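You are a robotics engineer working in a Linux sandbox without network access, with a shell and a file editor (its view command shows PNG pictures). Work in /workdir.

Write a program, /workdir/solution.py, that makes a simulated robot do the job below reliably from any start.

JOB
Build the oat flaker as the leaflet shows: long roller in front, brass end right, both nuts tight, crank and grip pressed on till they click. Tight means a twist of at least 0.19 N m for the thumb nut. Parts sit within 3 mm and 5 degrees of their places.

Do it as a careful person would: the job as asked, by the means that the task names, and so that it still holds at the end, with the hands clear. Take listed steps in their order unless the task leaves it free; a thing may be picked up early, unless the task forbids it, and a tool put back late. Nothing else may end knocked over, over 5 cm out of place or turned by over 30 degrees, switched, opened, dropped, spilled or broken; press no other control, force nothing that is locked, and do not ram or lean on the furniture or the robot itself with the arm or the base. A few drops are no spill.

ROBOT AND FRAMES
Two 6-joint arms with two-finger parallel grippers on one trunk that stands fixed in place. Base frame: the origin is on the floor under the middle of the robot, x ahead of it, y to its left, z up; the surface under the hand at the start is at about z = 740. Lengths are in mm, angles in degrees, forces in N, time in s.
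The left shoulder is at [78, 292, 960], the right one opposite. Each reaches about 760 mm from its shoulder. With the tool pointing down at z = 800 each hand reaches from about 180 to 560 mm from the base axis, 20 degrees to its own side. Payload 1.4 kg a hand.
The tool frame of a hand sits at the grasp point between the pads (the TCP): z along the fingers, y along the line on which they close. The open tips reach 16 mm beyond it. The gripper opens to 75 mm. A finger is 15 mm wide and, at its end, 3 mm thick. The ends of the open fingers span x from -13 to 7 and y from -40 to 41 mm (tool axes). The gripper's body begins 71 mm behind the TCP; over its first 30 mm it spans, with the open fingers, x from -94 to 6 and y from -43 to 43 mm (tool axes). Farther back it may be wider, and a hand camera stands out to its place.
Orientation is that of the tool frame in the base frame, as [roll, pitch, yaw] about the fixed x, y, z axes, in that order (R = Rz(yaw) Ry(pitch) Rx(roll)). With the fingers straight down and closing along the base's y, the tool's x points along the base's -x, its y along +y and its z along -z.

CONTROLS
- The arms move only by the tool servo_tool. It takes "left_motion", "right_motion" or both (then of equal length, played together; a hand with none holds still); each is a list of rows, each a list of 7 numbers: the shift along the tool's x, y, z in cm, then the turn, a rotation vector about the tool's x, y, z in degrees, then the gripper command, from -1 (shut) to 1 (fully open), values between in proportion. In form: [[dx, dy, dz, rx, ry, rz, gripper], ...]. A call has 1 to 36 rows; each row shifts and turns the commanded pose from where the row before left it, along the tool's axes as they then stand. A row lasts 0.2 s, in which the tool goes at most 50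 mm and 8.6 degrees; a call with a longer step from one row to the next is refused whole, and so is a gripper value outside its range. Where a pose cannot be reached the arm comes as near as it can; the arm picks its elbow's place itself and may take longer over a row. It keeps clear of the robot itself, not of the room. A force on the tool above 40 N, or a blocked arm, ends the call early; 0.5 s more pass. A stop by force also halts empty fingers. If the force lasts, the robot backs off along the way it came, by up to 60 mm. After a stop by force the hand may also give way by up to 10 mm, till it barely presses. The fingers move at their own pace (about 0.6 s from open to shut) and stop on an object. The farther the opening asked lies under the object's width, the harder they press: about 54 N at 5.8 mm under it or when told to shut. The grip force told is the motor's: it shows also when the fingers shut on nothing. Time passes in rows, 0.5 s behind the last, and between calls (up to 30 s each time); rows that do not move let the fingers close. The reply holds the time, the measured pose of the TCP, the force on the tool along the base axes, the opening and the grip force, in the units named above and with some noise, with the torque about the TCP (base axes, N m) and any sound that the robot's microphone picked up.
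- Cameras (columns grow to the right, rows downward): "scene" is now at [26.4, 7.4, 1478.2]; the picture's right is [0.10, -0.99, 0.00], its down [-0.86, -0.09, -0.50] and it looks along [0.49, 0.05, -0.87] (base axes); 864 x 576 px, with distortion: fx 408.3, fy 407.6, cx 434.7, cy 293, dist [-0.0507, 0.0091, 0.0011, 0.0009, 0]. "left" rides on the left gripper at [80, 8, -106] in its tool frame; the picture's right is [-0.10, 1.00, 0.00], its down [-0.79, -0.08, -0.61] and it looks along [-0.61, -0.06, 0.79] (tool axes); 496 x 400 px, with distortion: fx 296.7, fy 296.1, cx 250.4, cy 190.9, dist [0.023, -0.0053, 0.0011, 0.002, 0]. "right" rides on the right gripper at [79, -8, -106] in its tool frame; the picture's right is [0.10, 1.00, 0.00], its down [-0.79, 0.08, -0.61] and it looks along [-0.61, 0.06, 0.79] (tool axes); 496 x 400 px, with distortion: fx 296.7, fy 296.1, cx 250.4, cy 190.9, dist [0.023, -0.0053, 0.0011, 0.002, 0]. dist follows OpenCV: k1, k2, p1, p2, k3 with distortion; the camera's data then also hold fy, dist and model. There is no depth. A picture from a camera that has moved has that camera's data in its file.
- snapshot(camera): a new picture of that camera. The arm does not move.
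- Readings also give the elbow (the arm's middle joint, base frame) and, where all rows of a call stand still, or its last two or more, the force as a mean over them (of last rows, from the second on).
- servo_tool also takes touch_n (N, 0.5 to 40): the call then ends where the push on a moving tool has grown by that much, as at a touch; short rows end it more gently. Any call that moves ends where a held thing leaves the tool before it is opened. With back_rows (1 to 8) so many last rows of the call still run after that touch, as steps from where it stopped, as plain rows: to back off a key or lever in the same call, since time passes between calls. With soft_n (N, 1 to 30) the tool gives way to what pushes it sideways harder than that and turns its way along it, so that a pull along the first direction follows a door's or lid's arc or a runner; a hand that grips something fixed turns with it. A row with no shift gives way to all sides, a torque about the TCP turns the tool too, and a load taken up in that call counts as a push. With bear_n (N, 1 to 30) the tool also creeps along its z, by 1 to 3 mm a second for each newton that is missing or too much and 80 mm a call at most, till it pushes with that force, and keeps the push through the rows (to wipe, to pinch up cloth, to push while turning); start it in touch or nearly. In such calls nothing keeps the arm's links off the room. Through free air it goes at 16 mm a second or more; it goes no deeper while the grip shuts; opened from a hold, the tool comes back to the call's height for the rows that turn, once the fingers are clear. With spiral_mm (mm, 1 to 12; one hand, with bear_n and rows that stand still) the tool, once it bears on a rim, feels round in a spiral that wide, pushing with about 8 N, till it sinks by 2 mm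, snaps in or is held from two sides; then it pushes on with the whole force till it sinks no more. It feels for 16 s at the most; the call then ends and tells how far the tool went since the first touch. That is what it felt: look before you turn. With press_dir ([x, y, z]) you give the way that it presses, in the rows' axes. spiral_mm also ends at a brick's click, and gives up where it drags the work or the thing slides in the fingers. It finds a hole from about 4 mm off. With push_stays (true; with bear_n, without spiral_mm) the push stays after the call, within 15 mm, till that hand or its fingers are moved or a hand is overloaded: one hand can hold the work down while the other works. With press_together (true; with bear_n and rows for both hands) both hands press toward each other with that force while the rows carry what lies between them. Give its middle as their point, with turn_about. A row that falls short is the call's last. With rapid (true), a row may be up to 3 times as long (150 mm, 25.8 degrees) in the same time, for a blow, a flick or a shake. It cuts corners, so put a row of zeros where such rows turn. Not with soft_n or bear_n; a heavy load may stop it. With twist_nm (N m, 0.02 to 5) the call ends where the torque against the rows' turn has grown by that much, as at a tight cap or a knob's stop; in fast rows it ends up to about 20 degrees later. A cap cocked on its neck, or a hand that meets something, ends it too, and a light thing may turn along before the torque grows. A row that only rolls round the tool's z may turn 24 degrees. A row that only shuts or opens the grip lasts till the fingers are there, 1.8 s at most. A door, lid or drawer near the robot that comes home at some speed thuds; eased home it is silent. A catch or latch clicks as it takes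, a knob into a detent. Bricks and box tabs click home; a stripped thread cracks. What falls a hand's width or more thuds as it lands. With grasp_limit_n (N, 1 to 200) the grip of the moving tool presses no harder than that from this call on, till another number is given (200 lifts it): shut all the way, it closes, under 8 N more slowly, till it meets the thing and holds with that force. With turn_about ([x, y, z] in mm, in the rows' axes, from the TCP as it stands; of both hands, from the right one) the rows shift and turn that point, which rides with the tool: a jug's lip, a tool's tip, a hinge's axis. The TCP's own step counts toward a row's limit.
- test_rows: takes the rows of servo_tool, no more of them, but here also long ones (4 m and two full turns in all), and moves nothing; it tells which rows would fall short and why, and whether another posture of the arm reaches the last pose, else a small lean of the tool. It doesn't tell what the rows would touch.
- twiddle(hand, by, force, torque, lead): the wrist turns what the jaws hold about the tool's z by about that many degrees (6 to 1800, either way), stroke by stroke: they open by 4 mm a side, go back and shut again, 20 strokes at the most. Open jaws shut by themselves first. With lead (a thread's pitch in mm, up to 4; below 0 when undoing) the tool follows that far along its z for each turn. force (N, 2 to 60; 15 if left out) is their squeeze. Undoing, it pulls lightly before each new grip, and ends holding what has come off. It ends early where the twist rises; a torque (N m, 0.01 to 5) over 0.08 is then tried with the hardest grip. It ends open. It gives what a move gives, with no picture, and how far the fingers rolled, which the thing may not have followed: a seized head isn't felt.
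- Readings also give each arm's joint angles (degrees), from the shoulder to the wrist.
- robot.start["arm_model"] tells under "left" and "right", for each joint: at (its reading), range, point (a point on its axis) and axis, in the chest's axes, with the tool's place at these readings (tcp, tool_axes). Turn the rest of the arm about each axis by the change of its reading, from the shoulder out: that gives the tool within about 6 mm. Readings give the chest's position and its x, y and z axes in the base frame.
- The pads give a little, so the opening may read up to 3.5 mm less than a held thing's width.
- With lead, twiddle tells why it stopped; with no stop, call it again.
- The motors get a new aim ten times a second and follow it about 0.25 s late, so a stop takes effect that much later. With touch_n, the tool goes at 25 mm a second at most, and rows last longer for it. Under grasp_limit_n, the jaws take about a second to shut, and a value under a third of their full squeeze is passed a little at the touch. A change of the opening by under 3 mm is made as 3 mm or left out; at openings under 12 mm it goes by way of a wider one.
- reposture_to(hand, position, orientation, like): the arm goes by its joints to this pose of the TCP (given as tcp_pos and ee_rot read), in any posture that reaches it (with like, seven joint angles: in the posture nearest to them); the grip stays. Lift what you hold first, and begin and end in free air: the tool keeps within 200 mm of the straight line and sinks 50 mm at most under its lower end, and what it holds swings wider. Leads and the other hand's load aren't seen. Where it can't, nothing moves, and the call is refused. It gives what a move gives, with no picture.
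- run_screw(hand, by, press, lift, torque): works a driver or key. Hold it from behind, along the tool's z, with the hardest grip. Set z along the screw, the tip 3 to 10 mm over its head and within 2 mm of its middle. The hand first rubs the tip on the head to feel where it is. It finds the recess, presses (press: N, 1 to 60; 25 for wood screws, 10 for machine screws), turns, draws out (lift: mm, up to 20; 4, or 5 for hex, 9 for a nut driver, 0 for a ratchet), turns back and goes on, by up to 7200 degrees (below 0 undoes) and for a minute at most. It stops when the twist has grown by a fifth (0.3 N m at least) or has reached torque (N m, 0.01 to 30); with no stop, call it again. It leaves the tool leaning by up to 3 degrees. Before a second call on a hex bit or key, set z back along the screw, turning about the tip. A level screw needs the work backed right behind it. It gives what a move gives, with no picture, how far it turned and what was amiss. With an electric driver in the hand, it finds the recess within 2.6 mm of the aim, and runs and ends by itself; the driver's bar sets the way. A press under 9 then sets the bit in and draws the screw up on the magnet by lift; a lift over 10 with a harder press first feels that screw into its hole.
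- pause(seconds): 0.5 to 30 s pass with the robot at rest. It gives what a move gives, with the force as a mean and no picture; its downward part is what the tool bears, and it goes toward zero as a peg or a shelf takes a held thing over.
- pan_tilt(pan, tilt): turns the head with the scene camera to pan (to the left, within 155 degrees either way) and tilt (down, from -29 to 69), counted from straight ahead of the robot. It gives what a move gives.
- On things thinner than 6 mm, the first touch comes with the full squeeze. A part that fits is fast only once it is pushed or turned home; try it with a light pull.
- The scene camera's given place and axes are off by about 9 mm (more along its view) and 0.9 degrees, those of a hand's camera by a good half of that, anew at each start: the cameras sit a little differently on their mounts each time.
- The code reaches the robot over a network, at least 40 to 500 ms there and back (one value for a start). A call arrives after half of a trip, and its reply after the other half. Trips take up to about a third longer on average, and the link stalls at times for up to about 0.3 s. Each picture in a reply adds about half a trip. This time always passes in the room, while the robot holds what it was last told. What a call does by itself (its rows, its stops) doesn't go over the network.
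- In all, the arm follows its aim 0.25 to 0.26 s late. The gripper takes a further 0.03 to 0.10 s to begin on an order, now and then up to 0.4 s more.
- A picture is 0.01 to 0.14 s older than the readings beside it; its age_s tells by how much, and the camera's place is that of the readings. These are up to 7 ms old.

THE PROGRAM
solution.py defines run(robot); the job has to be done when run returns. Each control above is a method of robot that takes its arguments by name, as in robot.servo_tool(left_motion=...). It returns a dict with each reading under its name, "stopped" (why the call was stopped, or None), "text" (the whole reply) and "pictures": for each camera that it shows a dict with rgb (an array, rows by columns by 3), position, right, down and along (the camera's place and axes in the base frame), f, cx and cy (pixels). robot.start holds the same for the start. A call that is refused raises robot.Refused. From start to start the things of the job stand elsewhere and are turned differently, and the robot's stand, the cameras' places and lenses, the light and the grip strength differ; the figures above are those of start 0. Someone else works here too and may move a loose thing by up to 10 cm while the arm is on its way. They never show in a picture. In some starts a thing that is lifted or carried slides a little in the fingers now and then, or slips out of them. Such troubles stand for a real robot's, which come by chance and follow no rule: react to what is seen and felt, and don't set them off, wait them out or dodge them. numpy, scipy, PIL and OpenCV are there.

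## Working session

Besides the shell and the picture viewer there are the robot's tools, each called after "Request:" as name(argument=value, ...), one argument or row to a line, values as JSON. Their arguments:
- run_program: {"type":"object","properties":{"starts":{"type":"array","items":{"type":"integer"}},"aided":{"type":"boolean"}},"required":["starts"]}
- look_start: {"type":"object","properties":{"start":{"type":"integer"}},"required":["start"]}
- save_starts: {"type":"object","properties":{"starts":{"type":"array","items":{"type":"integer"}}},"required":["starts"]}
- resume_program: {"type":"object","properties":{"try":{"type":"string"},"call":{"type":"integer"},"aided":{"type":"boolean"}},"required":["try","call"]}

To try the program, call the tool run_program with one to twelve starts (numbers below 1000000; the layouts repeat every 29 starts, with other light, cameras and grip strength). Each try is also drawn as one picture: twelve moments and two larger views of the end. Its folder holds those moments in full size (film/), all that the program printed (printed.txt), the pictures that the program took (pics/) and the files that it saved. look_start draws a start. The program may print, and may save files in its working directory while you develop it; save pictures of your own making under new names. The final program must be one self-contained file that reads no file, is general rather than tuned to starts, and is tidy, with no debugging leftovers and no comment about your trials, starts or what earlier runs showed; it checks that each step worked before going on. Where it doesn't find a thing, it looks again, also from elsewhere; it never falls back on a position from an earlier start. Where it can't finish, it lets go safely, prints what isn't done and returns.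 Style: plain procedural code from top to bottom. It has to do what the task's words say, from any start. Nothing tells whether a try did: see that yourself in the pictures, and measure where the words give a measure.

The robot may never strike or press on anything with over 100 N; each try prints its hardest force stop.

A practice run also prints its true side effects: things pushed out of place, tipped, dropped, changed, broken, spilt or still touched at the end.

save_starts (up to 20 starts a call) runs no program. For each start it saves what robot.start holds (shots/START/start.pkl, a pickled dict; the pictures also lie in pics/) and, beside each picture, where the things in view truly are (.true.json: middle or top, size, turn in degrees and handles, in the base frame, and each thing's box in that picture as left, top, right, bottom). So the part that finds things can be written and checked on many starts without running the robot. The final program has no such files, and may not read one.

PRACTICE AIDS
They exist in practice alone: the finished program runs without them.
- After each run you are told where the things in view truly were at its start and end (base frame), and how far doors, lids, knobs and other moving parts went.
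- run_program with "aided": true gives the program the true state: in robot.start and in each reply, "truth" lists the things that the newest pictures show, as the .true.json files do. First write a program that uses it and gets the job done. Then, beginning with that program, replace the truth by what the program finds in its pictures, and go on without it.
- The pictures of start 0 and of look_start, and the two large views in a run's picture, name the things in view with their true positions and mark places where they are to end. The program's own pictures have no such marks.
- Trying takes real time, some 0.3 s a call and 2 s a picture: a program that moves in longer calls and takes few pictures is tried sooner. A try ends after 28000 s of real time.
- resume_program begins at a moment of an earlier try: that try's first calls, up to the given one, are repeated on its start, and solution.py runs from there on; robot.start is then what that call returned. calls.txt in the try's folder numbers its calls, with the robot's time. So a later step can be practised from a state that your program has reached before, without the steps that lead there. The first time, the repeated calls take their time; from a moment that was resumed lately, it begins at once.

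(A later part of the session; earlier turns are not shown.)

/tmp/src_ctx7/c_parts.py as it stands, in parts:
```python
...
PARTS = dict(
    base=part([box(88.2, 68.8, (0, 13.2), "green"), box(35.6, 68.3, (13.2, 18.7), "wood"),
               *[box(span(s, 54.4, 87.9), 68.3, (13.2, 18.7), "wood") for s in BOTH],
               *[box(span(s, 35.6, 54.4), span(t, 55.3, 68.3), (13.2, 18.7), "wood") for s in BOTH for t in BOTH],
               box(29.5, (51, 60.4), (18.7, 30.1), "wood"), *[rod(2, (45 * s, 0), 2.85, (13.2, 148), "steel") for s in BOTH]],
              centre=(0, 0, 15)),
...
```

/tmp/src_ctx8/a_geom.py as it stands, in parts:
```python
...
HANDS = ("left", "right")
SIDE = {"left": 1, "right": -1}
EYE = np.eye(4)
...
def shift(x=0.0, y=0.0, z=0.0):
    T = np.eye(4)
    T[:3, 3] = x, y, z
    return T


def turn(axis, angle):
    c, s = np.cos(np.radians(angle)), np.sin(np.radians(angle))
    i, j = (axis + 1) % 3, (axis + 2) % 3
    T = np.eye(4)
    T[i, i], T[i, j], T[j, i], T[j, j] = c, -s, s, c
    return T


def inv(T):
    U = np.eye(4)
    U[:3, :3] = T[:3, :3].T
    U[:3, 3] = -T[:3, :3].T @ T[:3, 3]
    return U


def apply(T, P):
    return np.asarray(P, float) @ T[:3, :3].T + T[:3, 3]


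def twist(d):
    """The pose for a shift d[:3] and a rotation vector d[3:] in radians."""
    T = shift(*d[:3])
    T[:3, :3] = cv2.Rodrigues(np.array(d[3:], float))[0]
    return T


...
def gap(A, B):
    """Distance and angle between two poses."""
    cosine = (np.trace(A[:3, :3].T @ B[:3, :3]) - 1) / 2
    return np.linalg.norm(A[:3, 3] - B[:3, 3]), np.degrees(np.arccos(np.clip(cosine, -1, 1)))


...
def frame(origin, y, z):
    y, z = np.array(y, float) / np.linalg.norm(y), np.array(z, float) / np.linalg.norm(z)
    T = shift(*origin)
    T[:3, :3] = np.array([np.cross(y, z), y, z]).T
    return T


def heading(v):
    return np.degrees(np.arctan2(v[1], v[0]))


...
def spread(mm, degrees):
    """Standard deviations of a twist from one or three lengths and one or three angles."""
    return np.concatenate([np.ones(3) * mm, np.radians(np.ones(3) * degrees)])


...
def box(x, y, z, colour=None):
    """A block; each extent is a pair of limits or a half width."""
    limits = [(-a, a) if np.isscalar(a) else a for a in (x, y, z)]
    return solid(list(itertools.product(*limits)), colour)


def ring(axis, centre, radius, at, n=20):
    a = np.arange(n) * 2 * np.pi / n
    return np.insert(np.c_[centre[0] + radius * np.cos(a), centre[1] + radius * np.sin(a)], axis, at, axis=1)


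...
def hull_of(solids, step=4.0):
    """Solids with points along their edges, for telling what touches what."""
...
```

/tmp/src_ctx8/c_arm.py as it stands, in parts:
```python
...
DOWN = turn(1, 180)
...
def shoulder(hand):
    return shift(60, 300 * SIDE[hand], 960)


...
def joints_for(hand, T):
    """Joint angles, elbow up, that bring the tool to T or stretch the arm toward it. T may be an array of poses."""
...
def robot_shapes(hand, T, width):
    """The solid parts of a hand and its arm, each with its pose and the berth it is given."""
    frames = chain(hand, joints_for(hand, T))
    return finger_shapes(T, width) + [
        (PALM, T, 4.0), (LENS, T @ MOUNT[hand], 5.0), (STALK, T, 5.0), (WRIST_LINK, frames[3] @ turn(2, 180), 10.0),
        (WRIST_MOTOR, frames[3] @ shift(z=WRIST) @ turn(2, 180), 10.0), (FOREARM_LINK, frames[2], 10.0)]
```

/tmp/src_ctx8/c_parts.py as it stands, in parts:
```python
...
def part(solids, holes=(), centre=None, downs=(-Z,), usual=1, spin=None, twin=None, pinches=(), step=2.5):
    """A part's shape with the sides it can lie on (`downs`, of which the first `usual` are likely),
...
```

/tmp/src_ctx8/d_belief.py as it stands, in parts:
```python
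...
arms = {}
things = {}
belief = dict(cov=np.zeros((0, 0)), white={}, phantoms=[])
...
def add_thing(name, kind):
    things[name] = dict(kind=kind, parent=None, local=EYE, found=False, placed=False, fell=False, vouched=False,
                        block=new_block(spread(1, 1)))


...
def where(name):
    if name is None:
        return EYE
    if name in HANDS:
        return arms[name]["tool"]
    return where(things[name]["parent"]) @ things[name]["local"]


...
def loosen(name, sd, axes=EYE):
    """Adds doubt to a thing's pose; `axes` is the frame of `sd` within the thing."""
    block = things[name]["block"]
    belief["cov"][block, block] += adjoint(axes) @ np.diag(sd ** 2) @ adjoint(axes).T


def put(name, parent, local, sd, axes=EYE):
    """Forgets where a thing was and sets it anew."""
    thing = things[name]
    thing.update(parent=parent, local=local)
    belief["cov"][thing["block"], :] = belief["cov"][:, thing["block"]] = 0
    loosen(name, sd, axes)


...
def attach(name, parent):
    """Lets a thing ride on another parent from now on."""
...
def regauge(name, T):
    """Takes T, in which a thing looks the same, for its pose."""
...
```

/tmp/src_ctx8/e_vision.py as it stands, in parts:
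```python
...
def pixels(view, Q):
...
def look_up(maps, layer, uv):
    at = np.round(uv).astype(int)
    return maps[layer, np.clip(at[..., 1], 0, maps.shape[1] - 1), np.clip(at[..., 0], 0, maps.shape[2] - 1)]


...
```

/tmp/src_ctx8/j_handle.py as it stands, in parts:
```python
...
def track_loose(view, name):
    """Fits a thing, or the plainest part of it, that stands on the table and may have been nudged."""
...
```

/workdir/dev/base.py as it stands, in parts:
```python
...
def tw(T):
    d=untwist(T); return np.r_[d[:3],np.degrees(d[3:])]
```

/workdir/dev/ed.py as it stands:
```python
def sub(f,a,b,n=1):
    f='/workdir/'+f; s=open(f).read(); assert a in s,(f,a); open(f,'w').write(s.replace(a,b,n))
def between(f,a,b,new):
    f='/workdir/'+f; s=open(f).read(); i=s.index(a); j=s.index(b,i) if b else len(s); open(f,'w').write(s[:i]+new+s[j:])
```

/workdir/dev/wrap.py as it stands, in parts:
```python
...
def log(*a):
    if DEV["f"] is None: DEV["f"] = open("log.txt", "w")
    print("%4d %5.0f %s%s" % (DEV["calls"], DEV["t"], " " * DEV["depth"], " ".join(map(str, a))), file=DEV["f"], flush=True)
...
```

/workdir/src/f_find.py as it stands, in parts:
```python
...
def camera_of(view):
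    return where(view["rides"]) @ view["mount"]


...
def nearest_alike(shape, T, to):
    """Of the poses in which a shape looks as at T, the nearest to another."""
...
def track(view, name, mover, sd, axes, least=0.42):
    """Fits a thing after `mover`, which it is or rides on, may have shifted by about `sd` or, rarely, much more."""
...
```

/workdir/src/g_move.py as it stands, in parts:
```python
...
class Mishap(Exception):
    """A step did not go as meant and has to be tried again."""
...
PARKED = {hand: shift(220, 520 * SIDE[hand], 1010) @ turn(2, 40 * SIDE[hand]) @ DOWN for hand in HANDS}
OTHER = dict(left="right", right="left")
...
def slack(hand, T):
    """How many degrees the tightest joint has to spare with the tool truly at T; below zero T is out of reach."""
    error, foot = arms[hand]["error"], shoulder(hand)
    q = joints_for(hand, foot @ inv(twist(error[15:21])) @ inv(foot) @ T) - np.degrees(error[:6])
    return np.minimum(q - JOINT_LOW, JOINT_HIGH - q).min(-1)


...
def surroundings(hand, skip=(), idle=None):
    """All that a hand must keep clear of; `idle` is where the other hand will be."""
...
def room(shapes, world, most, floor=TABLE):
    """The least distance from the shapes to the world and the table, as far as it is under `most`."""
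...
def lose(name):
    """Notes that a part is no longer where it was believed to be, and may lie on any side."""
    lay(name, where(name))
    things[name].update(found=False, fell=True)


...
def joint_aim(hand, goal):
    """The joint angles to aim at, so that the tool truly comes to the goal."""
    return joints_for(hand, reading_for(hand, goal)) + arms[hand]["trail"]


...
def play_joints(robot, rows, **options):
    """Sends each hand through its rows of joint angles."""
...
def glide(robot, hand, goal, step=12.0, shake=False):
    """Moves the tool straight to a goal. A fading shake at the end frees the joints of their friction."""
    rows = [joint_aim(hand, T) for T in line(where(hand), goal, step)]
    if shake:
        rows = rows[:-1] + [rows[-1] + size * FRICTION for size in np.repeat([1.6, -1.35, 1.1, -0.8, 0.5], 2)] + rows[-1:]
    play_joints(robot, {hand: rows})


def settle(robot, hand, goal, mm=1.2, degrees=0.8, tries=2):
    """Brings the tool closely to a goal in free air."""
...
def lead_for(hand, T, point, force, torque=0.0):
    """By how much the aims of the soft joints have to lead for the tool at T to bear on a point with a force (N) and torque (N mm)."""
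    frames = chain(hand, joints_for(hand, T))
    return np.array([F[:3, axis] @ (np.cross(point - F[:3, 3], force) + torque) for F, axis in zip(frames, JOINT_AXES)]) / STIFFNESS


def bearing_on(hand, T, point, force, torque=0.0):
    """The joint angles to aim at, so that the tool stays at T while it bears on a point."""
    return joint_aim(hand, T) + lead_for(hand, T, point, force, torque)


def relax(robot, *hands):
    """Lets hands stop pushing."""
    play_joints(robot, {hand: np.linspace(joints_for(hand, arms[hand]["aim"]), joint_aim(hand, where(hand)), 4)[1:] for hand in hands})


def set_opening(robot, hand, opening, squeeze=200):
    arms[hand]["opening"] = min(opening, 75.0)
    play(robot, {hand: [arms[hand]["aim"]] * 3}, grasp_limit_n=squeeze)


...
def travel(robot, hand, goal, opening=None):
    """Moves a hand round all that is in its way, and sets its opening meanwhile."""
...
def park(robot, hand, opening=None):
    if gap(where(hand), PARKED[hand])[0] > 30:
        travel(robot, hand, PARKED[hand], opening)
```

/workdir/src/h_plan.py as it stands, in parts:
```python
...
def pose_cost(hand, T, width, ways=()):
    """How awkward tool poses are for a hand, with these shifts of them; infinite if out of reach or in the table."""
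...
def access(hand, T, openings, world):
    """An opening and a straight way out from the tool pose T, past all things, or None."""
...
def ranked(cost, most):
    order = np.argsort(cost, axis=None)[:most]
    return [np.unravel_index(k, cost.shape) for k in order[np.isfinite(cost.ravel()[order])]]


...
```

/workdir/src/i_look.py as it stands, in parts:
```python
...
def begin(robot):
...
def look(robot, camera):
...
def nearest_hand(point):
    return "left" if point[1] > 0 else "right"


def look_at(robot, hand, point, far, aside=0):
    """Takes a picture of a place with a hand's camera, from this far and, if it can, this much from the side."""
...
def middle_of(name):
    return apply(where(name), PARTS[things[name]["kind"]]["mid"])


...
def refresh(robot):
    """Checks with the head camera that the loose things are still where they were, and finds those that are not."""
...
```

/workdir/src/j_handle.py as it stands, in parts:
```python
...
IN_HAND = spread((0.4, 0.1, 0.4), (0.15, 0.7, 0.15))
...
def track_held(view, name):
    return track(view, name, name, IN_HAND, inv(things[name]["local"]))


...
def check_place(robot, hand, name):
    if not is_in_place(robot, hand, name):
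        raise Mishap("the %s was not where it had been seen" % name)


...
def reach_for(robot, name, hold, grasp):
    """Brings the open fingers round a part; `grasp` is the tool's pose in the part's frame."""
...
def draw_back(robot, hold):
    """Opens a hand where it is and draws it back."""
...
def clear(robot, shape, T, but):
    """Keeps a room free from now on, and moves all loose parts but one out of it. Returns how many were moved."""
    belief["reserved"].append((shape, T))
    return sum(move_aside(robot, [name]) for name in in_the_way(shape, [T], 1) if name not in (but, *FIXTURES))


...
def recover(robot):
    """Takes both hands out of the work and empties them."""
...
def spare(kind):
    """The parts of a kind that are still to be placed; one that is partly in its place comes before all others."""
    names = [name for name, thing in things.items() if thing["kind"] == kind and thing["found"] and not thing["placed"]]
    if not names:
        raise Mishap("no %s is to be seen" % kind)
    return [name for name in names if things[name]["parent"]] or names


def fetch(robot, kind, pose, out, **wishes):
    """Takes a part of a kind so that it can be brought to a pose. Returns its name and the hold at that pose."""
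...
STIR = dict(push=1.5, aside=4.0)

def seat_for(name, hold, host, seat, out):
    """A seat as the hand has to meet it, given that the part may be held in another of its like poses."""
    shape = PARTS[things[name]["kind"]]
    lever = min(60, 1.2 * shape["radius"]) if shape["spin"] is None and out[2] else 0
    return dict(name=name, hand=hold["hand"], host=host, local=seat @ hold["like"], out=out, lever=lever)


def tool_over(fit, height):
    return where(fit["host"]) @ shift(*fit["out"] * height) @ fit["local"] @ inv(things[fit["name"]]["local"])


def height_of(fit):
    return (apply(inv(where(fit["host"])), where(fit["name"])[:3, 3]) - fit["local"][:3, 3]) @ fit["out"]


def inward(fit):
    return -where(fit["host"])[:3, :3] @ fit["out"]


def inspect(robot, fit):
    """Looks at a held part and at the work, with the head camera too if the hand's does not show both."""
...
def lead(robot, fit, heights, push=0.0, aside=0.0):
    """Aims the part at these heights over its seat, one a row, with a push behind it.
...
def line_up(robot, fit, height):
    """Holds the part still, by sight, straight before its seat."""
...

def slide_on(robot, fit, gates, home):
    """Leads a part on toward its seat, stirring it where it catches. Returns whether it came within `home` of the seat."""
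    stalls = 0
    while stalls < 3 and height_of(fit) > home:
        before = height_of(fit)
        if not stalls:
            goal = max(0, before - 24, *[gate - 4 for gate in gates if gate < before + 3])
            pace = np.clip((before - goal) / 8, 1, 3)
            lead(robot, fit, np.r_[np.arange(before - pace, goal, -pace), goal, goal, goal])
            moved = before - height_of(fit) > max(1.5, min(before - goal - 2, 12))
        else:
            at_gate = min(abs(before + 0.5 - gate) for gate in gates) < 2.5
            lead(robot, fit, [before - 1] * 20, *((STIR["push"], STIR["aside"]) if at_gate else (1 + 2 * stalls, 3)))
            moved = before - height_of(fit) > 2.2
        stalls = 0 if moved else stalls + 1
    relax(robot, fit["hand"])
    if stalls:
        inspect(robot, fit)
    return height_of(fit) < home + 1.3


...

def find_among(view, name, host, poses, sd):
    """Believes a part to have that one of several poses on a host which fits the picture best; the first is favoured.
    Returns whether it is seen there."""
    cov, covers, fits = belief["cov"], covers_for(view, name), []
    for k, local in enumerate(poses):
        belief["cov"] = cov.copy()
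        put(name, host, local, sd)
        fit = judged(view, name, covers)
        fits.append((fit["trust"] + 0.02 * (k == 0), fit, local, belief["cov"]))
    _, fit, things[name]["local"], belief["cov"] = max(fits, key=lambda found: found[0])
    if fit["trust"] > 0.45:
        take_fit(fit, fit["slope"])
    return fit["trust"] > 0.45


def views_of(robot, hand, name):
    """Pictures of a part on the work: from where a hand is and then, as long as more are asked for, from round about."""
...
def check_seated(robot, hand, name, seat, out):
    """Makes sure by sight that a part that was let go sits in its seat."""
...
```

```bash
cd /workdir; cat > /tmp/e3.py <<'EOF'
exec(open('/workdir/dev/ed.py').read())
between('src/j_handle.py','def seat_for(','def tool_over','''def fetch_for(robot, kind, host, seat, gates, out=Z, home=1.2, **wishes):
    """Takes a part for a seat on a host. Returns how it has to be fitted there.

    `out` leads away from the seat. The gates are the heights over it of the rims that the part has to be lined up with.
    Under the height `home` the part is in."""
    name, hold = fetch(robot, kind, where(host) @ seat, where(host)[:3, :3] @ out * (gates[0] + 22), **wishes)
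    lever = min(60, 1.2 * PARTS[kind]["radius"]) if PARTS[kind]["spin"] is None and out[2] else 0
    return dict(name=name, hand=hold["hand"], hold=hold, host=host, local=seat @ hold["like"], out=out, gates=gates, home=home, lever=lever)


''')
between('src/j_handle.py','def slide_on(','def find_among','''def slide_on(robot, fit):
    """Leads a part on toward its seat, stirring it where it catches. Returns whether it came home."""
    stalls = 0
    while stalls < 3 and height_of(fit) > fit["home"]:
        before = height_of(fit)
        if not stalls:
            goal = max(0, before - 24, *[gate - 4 for gate in fit["gates"] if gate < before + 3])
            pace = np.clip((before - goal) / 8, 1, 3)
            lead(robot, fit, np.r_[np.arange(before - pace, goal, -pace), goal, goal, goal])
            moved = before - height_of(fit) > max(1.5, min(before - goal - 2, 12))
        else:
            at_gate = min(abs(before + 0.5 - gate) for gate in fit["gates"]) < 2.5
            lead(robot, fit, [before - 1] * 20, *((STIR["push"], STIR["aside"]) if at_gate else (1 + 2 * stalls, 3)))
            moved = before - height_of(fit) > 2.2
        stalls = 0 if moved else stalls + 1
    relax(robot, fit["hand"])
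    if stalls:
        inspect(robot, fit)
    return height_of(fit) < fit["home"] + 1.3


def slide_in(robot, fit):
    """Leads a part past its gates to its seat. If it sticks, draws it back and tries anew."""
    for _ in range(10):
        if height_of(fit) > fit["gates"][0]:
            line_up(robot, fit, fit["gates"][0] + 4)
        if slide_on(robot, fit):
            return
        lead(robot, fit, height_of(fit) + np.array([2, 4, 6, 8, 8]))
    raise Mishap("the %s would not go in" % fit["name"])


def insert(robot, fit):
    """Carries a held part to its seat and sets it in. One that slips out close by is taken to have dropped in."""
    name, hand, gate = fit["name"], fit["hand"], fit["gates"][0]
    travel(robot, hand, tool_over(fit, gate + 22))
    if not inspect(robot, fit):
        loosen(name, 8 * IN_HAND, inv(things[name]["local"]))
        if not track_held(look(robot, hand), name):
            raise Mishap("the %s has shifted in the fingers" % name)
    try:
        settle(robot, hand, tool_over(fit, gate + 8), tries=1)
        slide_in(robot, fit)
    except Mishap:
        if things[name]["found"]:
            raise
        things[name]["found"] = True


def let_go(robot, fit):
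    """Leaves a part on its host."""
    things[fit["name"]]["out"] = inward(fit) * (height_of(fit) - fit["gates"][0] - 22)
    attach(fit["name"], fit["host"])
    draw_back(robot, fit["hold"])


''')
sub('src/d_belief.py','vouched=False,\n','vouched=False, out=None,\n')
EOF
python3 /tmp/e3.py
cat > src/l_job.py <<'EOF'


# ------------------------------------------------------------------ the steps of the leaflet

NUT_OPENING = 36.0
NUT_TORQUE = 0.33
CRANK_ROOM = hull_of([box((88, 290), (-70, 35), (0, 60))], 8.0)
FINGERTIPS = np.array([(x, y, 16.0) for x in (-5, 6.3) for y in (-3, 3)])


def mount(robot, kind, host, seat, gates):
    """Fetches a part and sets it down into its seat on the host."""
    fit = fetch_for(robot, kind, host, seat, gates)
    insert(robot, fit)
    let_go(robot, fit)
    check_seated(robot, fit["hand"], fit["name"], seat, Z)


def mount_bearing(robot, side, back):
    cheek = min((name for name in things if things[name]["kind"] == "cheek"), key=lambda name: -side * things[name]["local"][0, 3])
    mount(robot, "bearing", cheek, shift(0, 18.6 * back * np.sign(things[cheek]["local"][1, 1]), 75.4), [30])


def nut_stroke(name, seat):
    """The hand that can turn a nut farthest in one go, and the tool's poses on the base for that stroke."""
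    strokes = []
    for hand in HANDS:
        world = surroundings(hand, (name,), PARKED[OTHER[hand]])
        grasps = sorted((seat @ turn(2, angle) @ DOWN @ shift(-0.5, 0, -22) for angle in range(0, 360, 6)),
                        key=lambda grasp: joints_for(hand, where("base") @ grasp)[5])

        def is_good(grasp):
            T = where("base") @ grasp
            return min(slack(hand, T), slack(hand, shift(z=22) @ T) + 2) > 3 and room(robot_shapes(hand, T, NUT_OPENING), world, 2) >= 2

        strokes += [(hand, list(run)) for good, run in itertools.groupby(grasps, is_good) if good]
    hand, grasps = max(strokes, key=lambda stroke: len(stroke[1]), default=(None, []))
    if len(grasps) < 5:
        raise Mishap("there is no room to turn the %s" % name)
    return hand, grasps


def twist_felt(hand):
    return -arms[hand]["torque"] @ where(hand)[:3, 2]


def tighten(robot, hand, end):
    """Turns a firmly held nut on, never with much more than the twist that is wanted, as far as the tool pose `end`.
    Returns whether it bore that twist."""
    for _ in range(60):
        T = where(hand)
        if gap(T, end)[1] < 4:
            return False
        play_joints(robot, {hand: [bearing_on(hand, T, T[:3, 3], 0 * Z, 1000 * (NUT_TORQUE + 0.1) * T[:3, 2])] * 3})
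        log("TIGHTEN", "%.2f" % twist_felt(hand), tw(inv(T) @ where(hand)), arms[hand]["force"], arms[hand]["width"])
        if twist_felt(hand) > NUT_TORQUE:
            return True
    return False


def run_down(robot, name, seat):
    """Screws a nut down, stroke by stroke, in a light grip that slips when the nut is home, and then tightens it.
    Returns the hand."""
    hand, grasps = nut_stroke(name, seat)
    hold, firm = dict(hand=hand, opening=NUT_OPENING, way=22 * Z), False
    log("STROKE", hand, len(grasps) * 6)
    reach_for(robot, name, hold, inv(things[name]["local"]) @ grasps[0])
    for _ in range(6 + 900 // len(grasps)):
        poses = [where("base") @ grasp for grasp in grasps]
        set_opening(robot, hand, 0, 200 if firm else STIR.get("clutch", 10))
        if not 20 < arms[hand]["width"] < 27:
            raise Mishap("the fingers missed the %s" % name)
        if firm and tighten(robot, hand, poses[-1]):
            after_tight(robot, hand)
            draw_back(robot, hold)
            return hand
        if not firm:
            play_joints(robot, {hand: [bearing_on(hand, T, T[:3, 3], -1.5 * Z) for T in poses]})
        firm = twist_felt(hand) > 0.1
        log("TURNED", "%.2f" % twist_felt(hand), tw(inv(poses[-1]) @ where(hand)), arms[hand]["force"], arms[hand]["width"])
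        set_opening(robot, hand, NUT_OPENING)
        reached = np.argmin([gap(T, where(hand))[1] for T in poses])
        play_joints(robot, {hand: [joint_aim(hand, T) for T in poses[reached::-1]]})
        view = look(robot, hand)
        track_loose(view, "base")
        track(view, name, name, spread((0.1, 0.1, 0.7), 0.1), EYE)
        log("NUT", tw(inv(seat) @ things[name]["local"]))
        settle(robot, hand, where("base") @ grasps[0], 1.5, 1.5)
    raise Mishap("the %s would not go tight" % name)


def screw_nut(robot, side):
    """Sets a nut on its rod and turns it down till it is tight."""
    seat = shift(45 * side, 0, 137.9)
    if not things[spare("nut")[0]]["parent"]:
        fit = fetch_for(robot, "nut", "base", seat, [10.1], home=6.5, axial=True)
        insert(robot, fit)
        let_go(robot, fit)
    name = spare("nut")[0]
    for view in views_of(robot, nearest_hand(middle_of(name)), name):
        if find_among(view, name, "base", [shift(z=height) @ seat for height in (5, 2, 8)], spread((0.7, 0.7, 1.5), 1.5)):
            return check_seated(robot, run_down(robot, name, seat), name, seat, Z)
    lose(name)
    raise Mishap("the %s is not on its rod" % name)


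def find_swing(robot):
    """Looks how far the crank has swung about its shaft."""
    hub = shift(*things["crank"]["local"][:3, 3] * X)
    for far, aside in ((240, 35), (280, 10), (240, 60)):
        view = look_at(robot, "right", apply(where("base"), (105, -5, 75)), far, aside)
        track_loose(view, "base")
        if find_among(view, "crank", "long", [hub @ turn(0, angle) for angle in (0, 15, 30, 45, 60, 75, 90, 105, -15, -30)],
                      spread((2, 0.4, 0.4), (6, 1.5, 1.5))):
            log("SWING", tw(inv(where("base")) @ where("crank")), "on long", tw(things["crank"]["local"]))
            return
    raise Mishap("the crank is not to be seen on its shaft")


def press_pose(hand, name, point, way):
    """The pose in which shut fingertips lie on a point of a part, to push it along a way with the least strain on the wrist."""
    poses = np.array([frame(point, np.cross(Y + Z, way), way) @ turn(1, dip) @ turn(0, swing) @ turn(2, roll)
                      for dip in range(-45, 46, 15) for swing in range(-45, 46, 15) for roll in range(0, 360, 30)])
    for T in poses:
        ahead = FINGERTIPS @ (way @ T[:3, :3])
        T[:3, 3] -= T[:3, :3] @ FINGERTIPS[ahead > ahead.max() - 0.5].mean(0)
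    strain = [np.linalg.norm(lead_for(hand, T, point, way)[3:]) for T in poses]
    cost = pose_cost(hand, poses, 0, (-30 * way, 8 * way)) + 4 * np.array(strain) + 4 * (1 - poses[:, :3, 2] @ way)
    worlds = [surroundings(hand, skip, PARKED[OTHER[hand]]) for skip in ((), (name, things[name]["parent"]))]
    for k, in ranked(cost, 200):
        if all(room(robot_shapes(hand, shift(*way * ahead) @ poses[k], 0), worlds[int(ahead > 0)], 4) >= 4 for ahead in (-30, -12, 1)):
            return poses[k]
    raise Mishap("there is no room to press on the %s" % name)


def touch(robot, hand, name, point, way):
    """Lays shut fingertips on a point of a part. Returns the tool's pose and that point, as they are then known."""
    grasp, point = inv(where(name)) @ press_pose(hand, name, point, way), apply(inv(where(name)), point)
    travel(robot, hand, shift(*-30 * way) @ where(name) @ grasp, 0)
    arms[hand]["hold"] = dict(opening=0)
    for before in (14, 7):
        track_loose(look(robot, hand), "base")
        settle(robot, hand, shift(*-before * way) @ where(name) @ grasp)
    glide(robot, hand, shift(*way) @ where(name) @ grasp, 2)
    return where(name) @ grasp, apply(where(name), point)


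def press_crank(robot):
    """Holds the work down with the left hand and presses on the crank's hub with the right, ever harder, till it clicks."""
    down, along = where("base")[:3, :3] @ (0.34, 0, -0.94), -where("base")[:3, 0]
    rest, spot = touch(robot, "left", "deck", apply(where("base"), (-25, -38, 137.9)), down)
    T, hub = touch(robot, "right", "crank", apply(where("crank"), (15.4, 0, 0)), along)
    play_joints(robot, {"left": [bearing_on("left", rest, spot, force * down) for force in range(3, 25, 3)]})
    log("BRACED", arms["left"]["force"], tw(inv(rest) @ where("left")), "tool", inv(where("base"))[:3, :3] @ T[:3, 2] * 10)
    for force in range(4, 42, 3):
        if belief["clicked"] or -arms["right"]["force"] @ along > 34 or (where("right") - T)[:3, 3] @ along > 14:
            break
        play_joints(robot, {"right": [bearing_on("right", T, hub, (force - less) * along) for less in (2, 1, 0, 0)]})
        log("PRESS", force, inv(where("base"))[:3, :3] @ (where("right") - T)[:3, 3], tw(inv(T) @ where("right"))[3:],
            inv(where("base"))[:3, :3] @ arms["right"]["force"], "left", arms["left"]["force"], belief["clicked"])
    for hand in HANDS[::-1]:
        relax(robot, hand)
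        glide(robot, hand, arms[hand]["exit"], 6)
    loosen("long", spread((1, 0.1, 0.1), 0.1))
    track_loose(look(robot, "right"), "base", 2)
    park(robot, "left")


def slip_on(robot, name, host, seat, gate, **wishes):
    """Fetches a part and slips it onto its pin as far as it goes lightly."""
    fit = fetch_for(robot, name, host, seat, [gate], X, 3.0, **wishes)
    belief["clicked"] = False
    insert(robot, fit)
    let_go(robot, fit)


def mount_crank(robot):
    if not things["crank"]["parent"]:
        clear(robot, CRANK_ROOM, where("base"), "crank")
        regauge("long", nearest_alike(PARTS["long"], where("long"), where("base")))
        loosen("long", spread((1.2, 0.1, 0.1), 0.1))
        slip_on(robot, "crank", "long", shift(86), 12, likes=np.array([turn(0, angle) for angle in range(0, 91, 15)]))
    find_swing(robot)
    if not belief["clicked"]:
        press_crank(robot)
        find_swing(robot)
    if not belief["clicked"]:
        raise Mishap("the crank did not click")
    things["crank"]["placed"] = True


def find_bore(robot):
    """Looks at one end of the grip to tell which end has the bore."""
    point = middle_of(spare("grip")[0])
    hand = nearest_hand(point)
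    aside = (heading(where("grip")[:3, 0]) - heading(point - shoulder(hand)[:3, 3]) + 90) % 180 - 90
    view = look_at(robot, hand, point, 190, np.clip(aside, -60, 60) * (abs(where("grip")[2, 0]) < 0.5))
    check_place(robot, hand, "grip")
    T = inv(camera_of(view)) @ where("grip")
    end = 47 * (inv(T)[0, 3] > 23)
    middle, rim = (np.median(look_up(view["tone"][None], 0, pixels(view, apply(T, ring(0, (0, 0), radius, end))))[:, 0]) for radius in (2, 7.5))
    log("BORE end", end, "contrast", rim - middle, "eye", inv(T)[:3, 3])
    if (rim - middle > 0.2) == (end > 0):
        regauge("grip", where("grip") @ shift(47) @ turn(2, 180))


def squeeze_grip(robot):
    """Presses the grip home between the fingers, one on its end and one behind the crank, and lets the crank hang straight."""
    grasps = np.array([frame((29, 0, -62.7), side * X, -Z) @ turn(1, angle) @ shift(-x, 0, -z)
                       for side in BOTH for angle in range(0, 360, 10) for x, z in ((-1.5, 7), (-0.5, 10))])
    world = surroundings("right", (), PARKED["left"])
    for k, in ranked(pose_cost("right", where("crank") @ grasps, 75), 80):
        found = access("right", where("crank") @ grasps[k], (75, 70), world)
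        if found:
            hold = dict(hand="right", opening=found[0], way=found[1])
            reach_for(robot, "crank", hold, grasps[k])
            set_opening(robot, "right", 0)
            log("SQUEEZED", arms["right"]["width"], belief["clicked"], arms["right"]["force"])
            attach("crank", "right")
            glide(robot, "right", where("base") @ shift(86, -18.6, 100.2) @ inv(things["crank"]["local"]), 2, True)
            attach("crank", "long")
            log("HUNG", arms["right"]["width"], belief["clicked"], tw(inv(where("base")) @ where("crank")))
            return draw_back(robot, hold)
    raise Mishap("there is no room to press the grip on")


def mount_grip(robot):
    seat = shift(10.2, 0, -62.7)
    if not things["grip"]["parent"]:
        find_bore(robot)
        slip_on(robot, "grip", "crank", seat, 17.6)
    find_swing(robot)
    squeeze_grip(robot)
    if not belief["clicked"]:
        raise Mishap("the grip did not click")
    find_swing(robot)
    check_seated(robot, "right", "grip", seat, X)


def start_box(robot, seat, short):
    """Sets the box between the cheeks as far as a hand that holds its front wall can go under the deck."""
    seat = shift(y=-short) @ seat
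    fit = fetch_for(robot, "box", "base", shift(z=3) @ seat, [106 - short], -Y)
    insert(robot, fit)
    fit["local"] = shift(y=1.0, z=-1) @ seat
    glide(robot, fit["hand"], tool_over(fit, 0), 1.5)
    let_go(robot, fit)
    put("box", "base", seat, spread((0.7, 2, 0.3), (0.3, 0.3, 1)))
    track_loose(look(robot, fit["hand"]), "base")


def slide_box(robot):
    """Starts the box from the front and pushes it to the stop bar with a fingertip on its knob."""
    seat = shift(0, 0.9, 18.7)
    if not things["box"]["parent"]:
        start_box(robot, seat, 59.5)
    hand, way, short = nearest_hand(middle_of("base")), where("base")[:3, 1], seat[1, 3] - things["box"]["local"][1, 3]

    def tool(left):
        tip = frame(apply(where("base") @ seat, (0, -70.5 - left, 26)), np.cross(Z, way), way)
        return tip @ turn(1, 50 + 0.3 * left) @ turn(2, 90 * SIDE[hand]) @ shift(-0.6, 0, -16)

    park(robot, OTHER[hand])
    travel(robot, hand, tool(short + 18), 0)
    arms[hand]["hold"] = dict(opening=0)
    track_loose(look(robot, hand), "base")
    settle(robot, hand, tool(short + 8))
    rows = [joint_aim(hand, tool(left)) for left in np.arange(short + 5, -2, -3)]
    push = lead_for(hand, tool(0), tool(0)[:3, 3], 2.5 * way)
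    play_joints(robot, {hand: rows + [rows[-1] + share * push for share in (0.3, 0.6, 1, 1, 0.5, 0)]})
    put("box", "base", shift(y=min(0, (where(hand) - tool(0))[:3, 3] @ way)) @ seat, spread(1, 0.5))
    glide(robot, hand, tool(25), 6)
    glide(robot, hand, shift(z=50) @ tool(70), 12)
    arms[hand]["exit"] = None
    check_seated(robot, hand, "box", seat, -Y)


STEPS = ([("base", place_base)]
         + [("cheek", mount, "cheek", "base", shift(45 * side, 0, 13.2), [136, 5.5]) for side in BOTH]
         + [("bearing", mount_bearing, side, back) for back in (1, -1) for side in BOTH]
         + [("short roller", mount, "short", "base", shift(0, 18.6, 100.2), [36, 22]),
            ("long roller", mount, "long", "base", shift(0, -18.6, 100.2), [36, 22])]
         + [("keeper", mount, "keeper", "base", shift(45 * side, 0, 105.2), [32, 13.3]) for side in BOTH]
         + [("deck", mount, "deck", "base", shift(0, 0, 130.2), [20.6])]
         + [("nut", screw_nut, side) for side in BOTH]
         + [("crank", mount_crank), ("grip", mount_grip),
            ("hopper", mount, "hopper", "deck", shift(z=1.2), [6.5]),
            ("lid", mount, "lid", "hopper", shift(z=80.5), [7.5]), ("box", slide_box)])


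def attempt(robot, label, step, *details):
    """Does a step, starting it anew after a mishap. Returns whether it got done."""
    for _ in range(10):
        try:
            recover(robot)
            step(robot, *details)
            return True
        except (Mishap, robot.Refused) as trouble:
            print("%s: %s" % (label, trouble))
    return False


def withdraw(robot):
    for hand in HANDS:
        park(robot, hand, 75)


def do_step(robot, step, *details):
    refresh(robot)
    step(robot, *details)


def run(robot):
    begin(robot)
    left = list(STEPS)
    if attempt(robot, "finding the parts", survey):
        while left and attempt(robot, left[0][0], do_step, *left[0][1:]):
            left.pop(0)
    attempt(robot, "drawing back", withdraw)
    print("not done: " + ", ".join(step[0] for step in left) if left else "done")
EOF
grep -n "seated_at\|regauge" src/*.py | cut -c1-150; cat dev/base.py
```

```text
src/d_belief.py:114:def regauge(name, T):
src/j_handle.py:68:    regauge(name, nearest_alike(shape, where(name), hold["pose"]))
src/l_job.py:180:        regauge("long", nearest_alike(PARTS["long"], where("long"), where("base")))
src/l_job.py:204:        regauge("grip", where("grip") @ shift(47) @ turn(2, 180))
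import pickle,sys,time,glob,json,os
for f in sorted(glob.glob('/workdir/src/[a-y]_*.py')): exec(compile(open(f).read(),f,'exec'))
from scipy.spatial.transform import Rotation
np.set_printoptions(precision=2,suppress=True,linewidth=200)
def pose(r,h):
    T=shift(*r[h+'_tcp_pos']); T[:3,:3]=Rotation.from_euler('xyz',r[h+'_ee_rot'],degrees=True).as_matrix(); return T
src=open('/workdir/dev/off.py').read(); exec(src[src.index('def draw'):src.index('def setup')])
def load(run,tag='end'):
    s=pickle.load(open('/workdir/runs/%s/state_%s.pkl'%(run,tag),'rb')); arms.clear(); things.clear(); arms.update(s['arms']); things.update(s['things']); belief.update(s['belief'])
def tw(T):
    d=untwist(T); return np.r_[d[:3],np.degrees(d[3:])]
```

```bash
cd /workdir; wc -l src/*.py dev/*.py
```

```text
   164 src/a_geom.py
    49 src/b_model.py
    75 src/c_arm.py
   113 src/c_parts.py
   158 src/d_belief.py
   220 src/e_vision.py
   267 src/f_find.py
   245 src/g_move.py
   194 src/h_plan.py
   143 src/i_look.py
   368 src/j_handle.py
   126 src/k_base.py
   320 src/l_job.py
     7 dev/a5.py
    52 dev/after_g.py
    23 dev/after_k.py
     4 dev/after_survey.py
    11 dev/base.py
    18 dev/basefit.py
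    11 dev/basefit2.py
    24 dev/best.py
    12 dev/build.py
     7 dev/cl.py
    12 dev/crop.py
    51 dev/dims.py
    64 dev/ds.py
    55 dev/e1.py
    43 dev/e2.py
    47 dev/e3.py
    85 dev/e4.py
    38 dev/e5.py
     4 dev/ed.py
    23 dev/ehead.py
    76 dev/fake.py
    11 dev/fake2.py
    22 dev/fing.py
    63 dev/fing2.py
   185 dev/geo.py
    28 dev/kin.py
    22 dev/kin2.py
    16 dev/lay.py
    16 dev/lens.py
    67 dev/lib0.py
     8 dev/models.py
    12 dev/mont.py
    87 dev/off.py
    27 dev/ov.py
    10 dev/pm.py
    59 dev/pm2.py
    16 dev/seat.py
    15 dev/seq.py
    15 dev/t.py
    13 dev/t1.py
    41 dev/t2.py
    25 dev/t3.py
    23 dev/top.py
   116 dev/wrap.py
  4006 total
```

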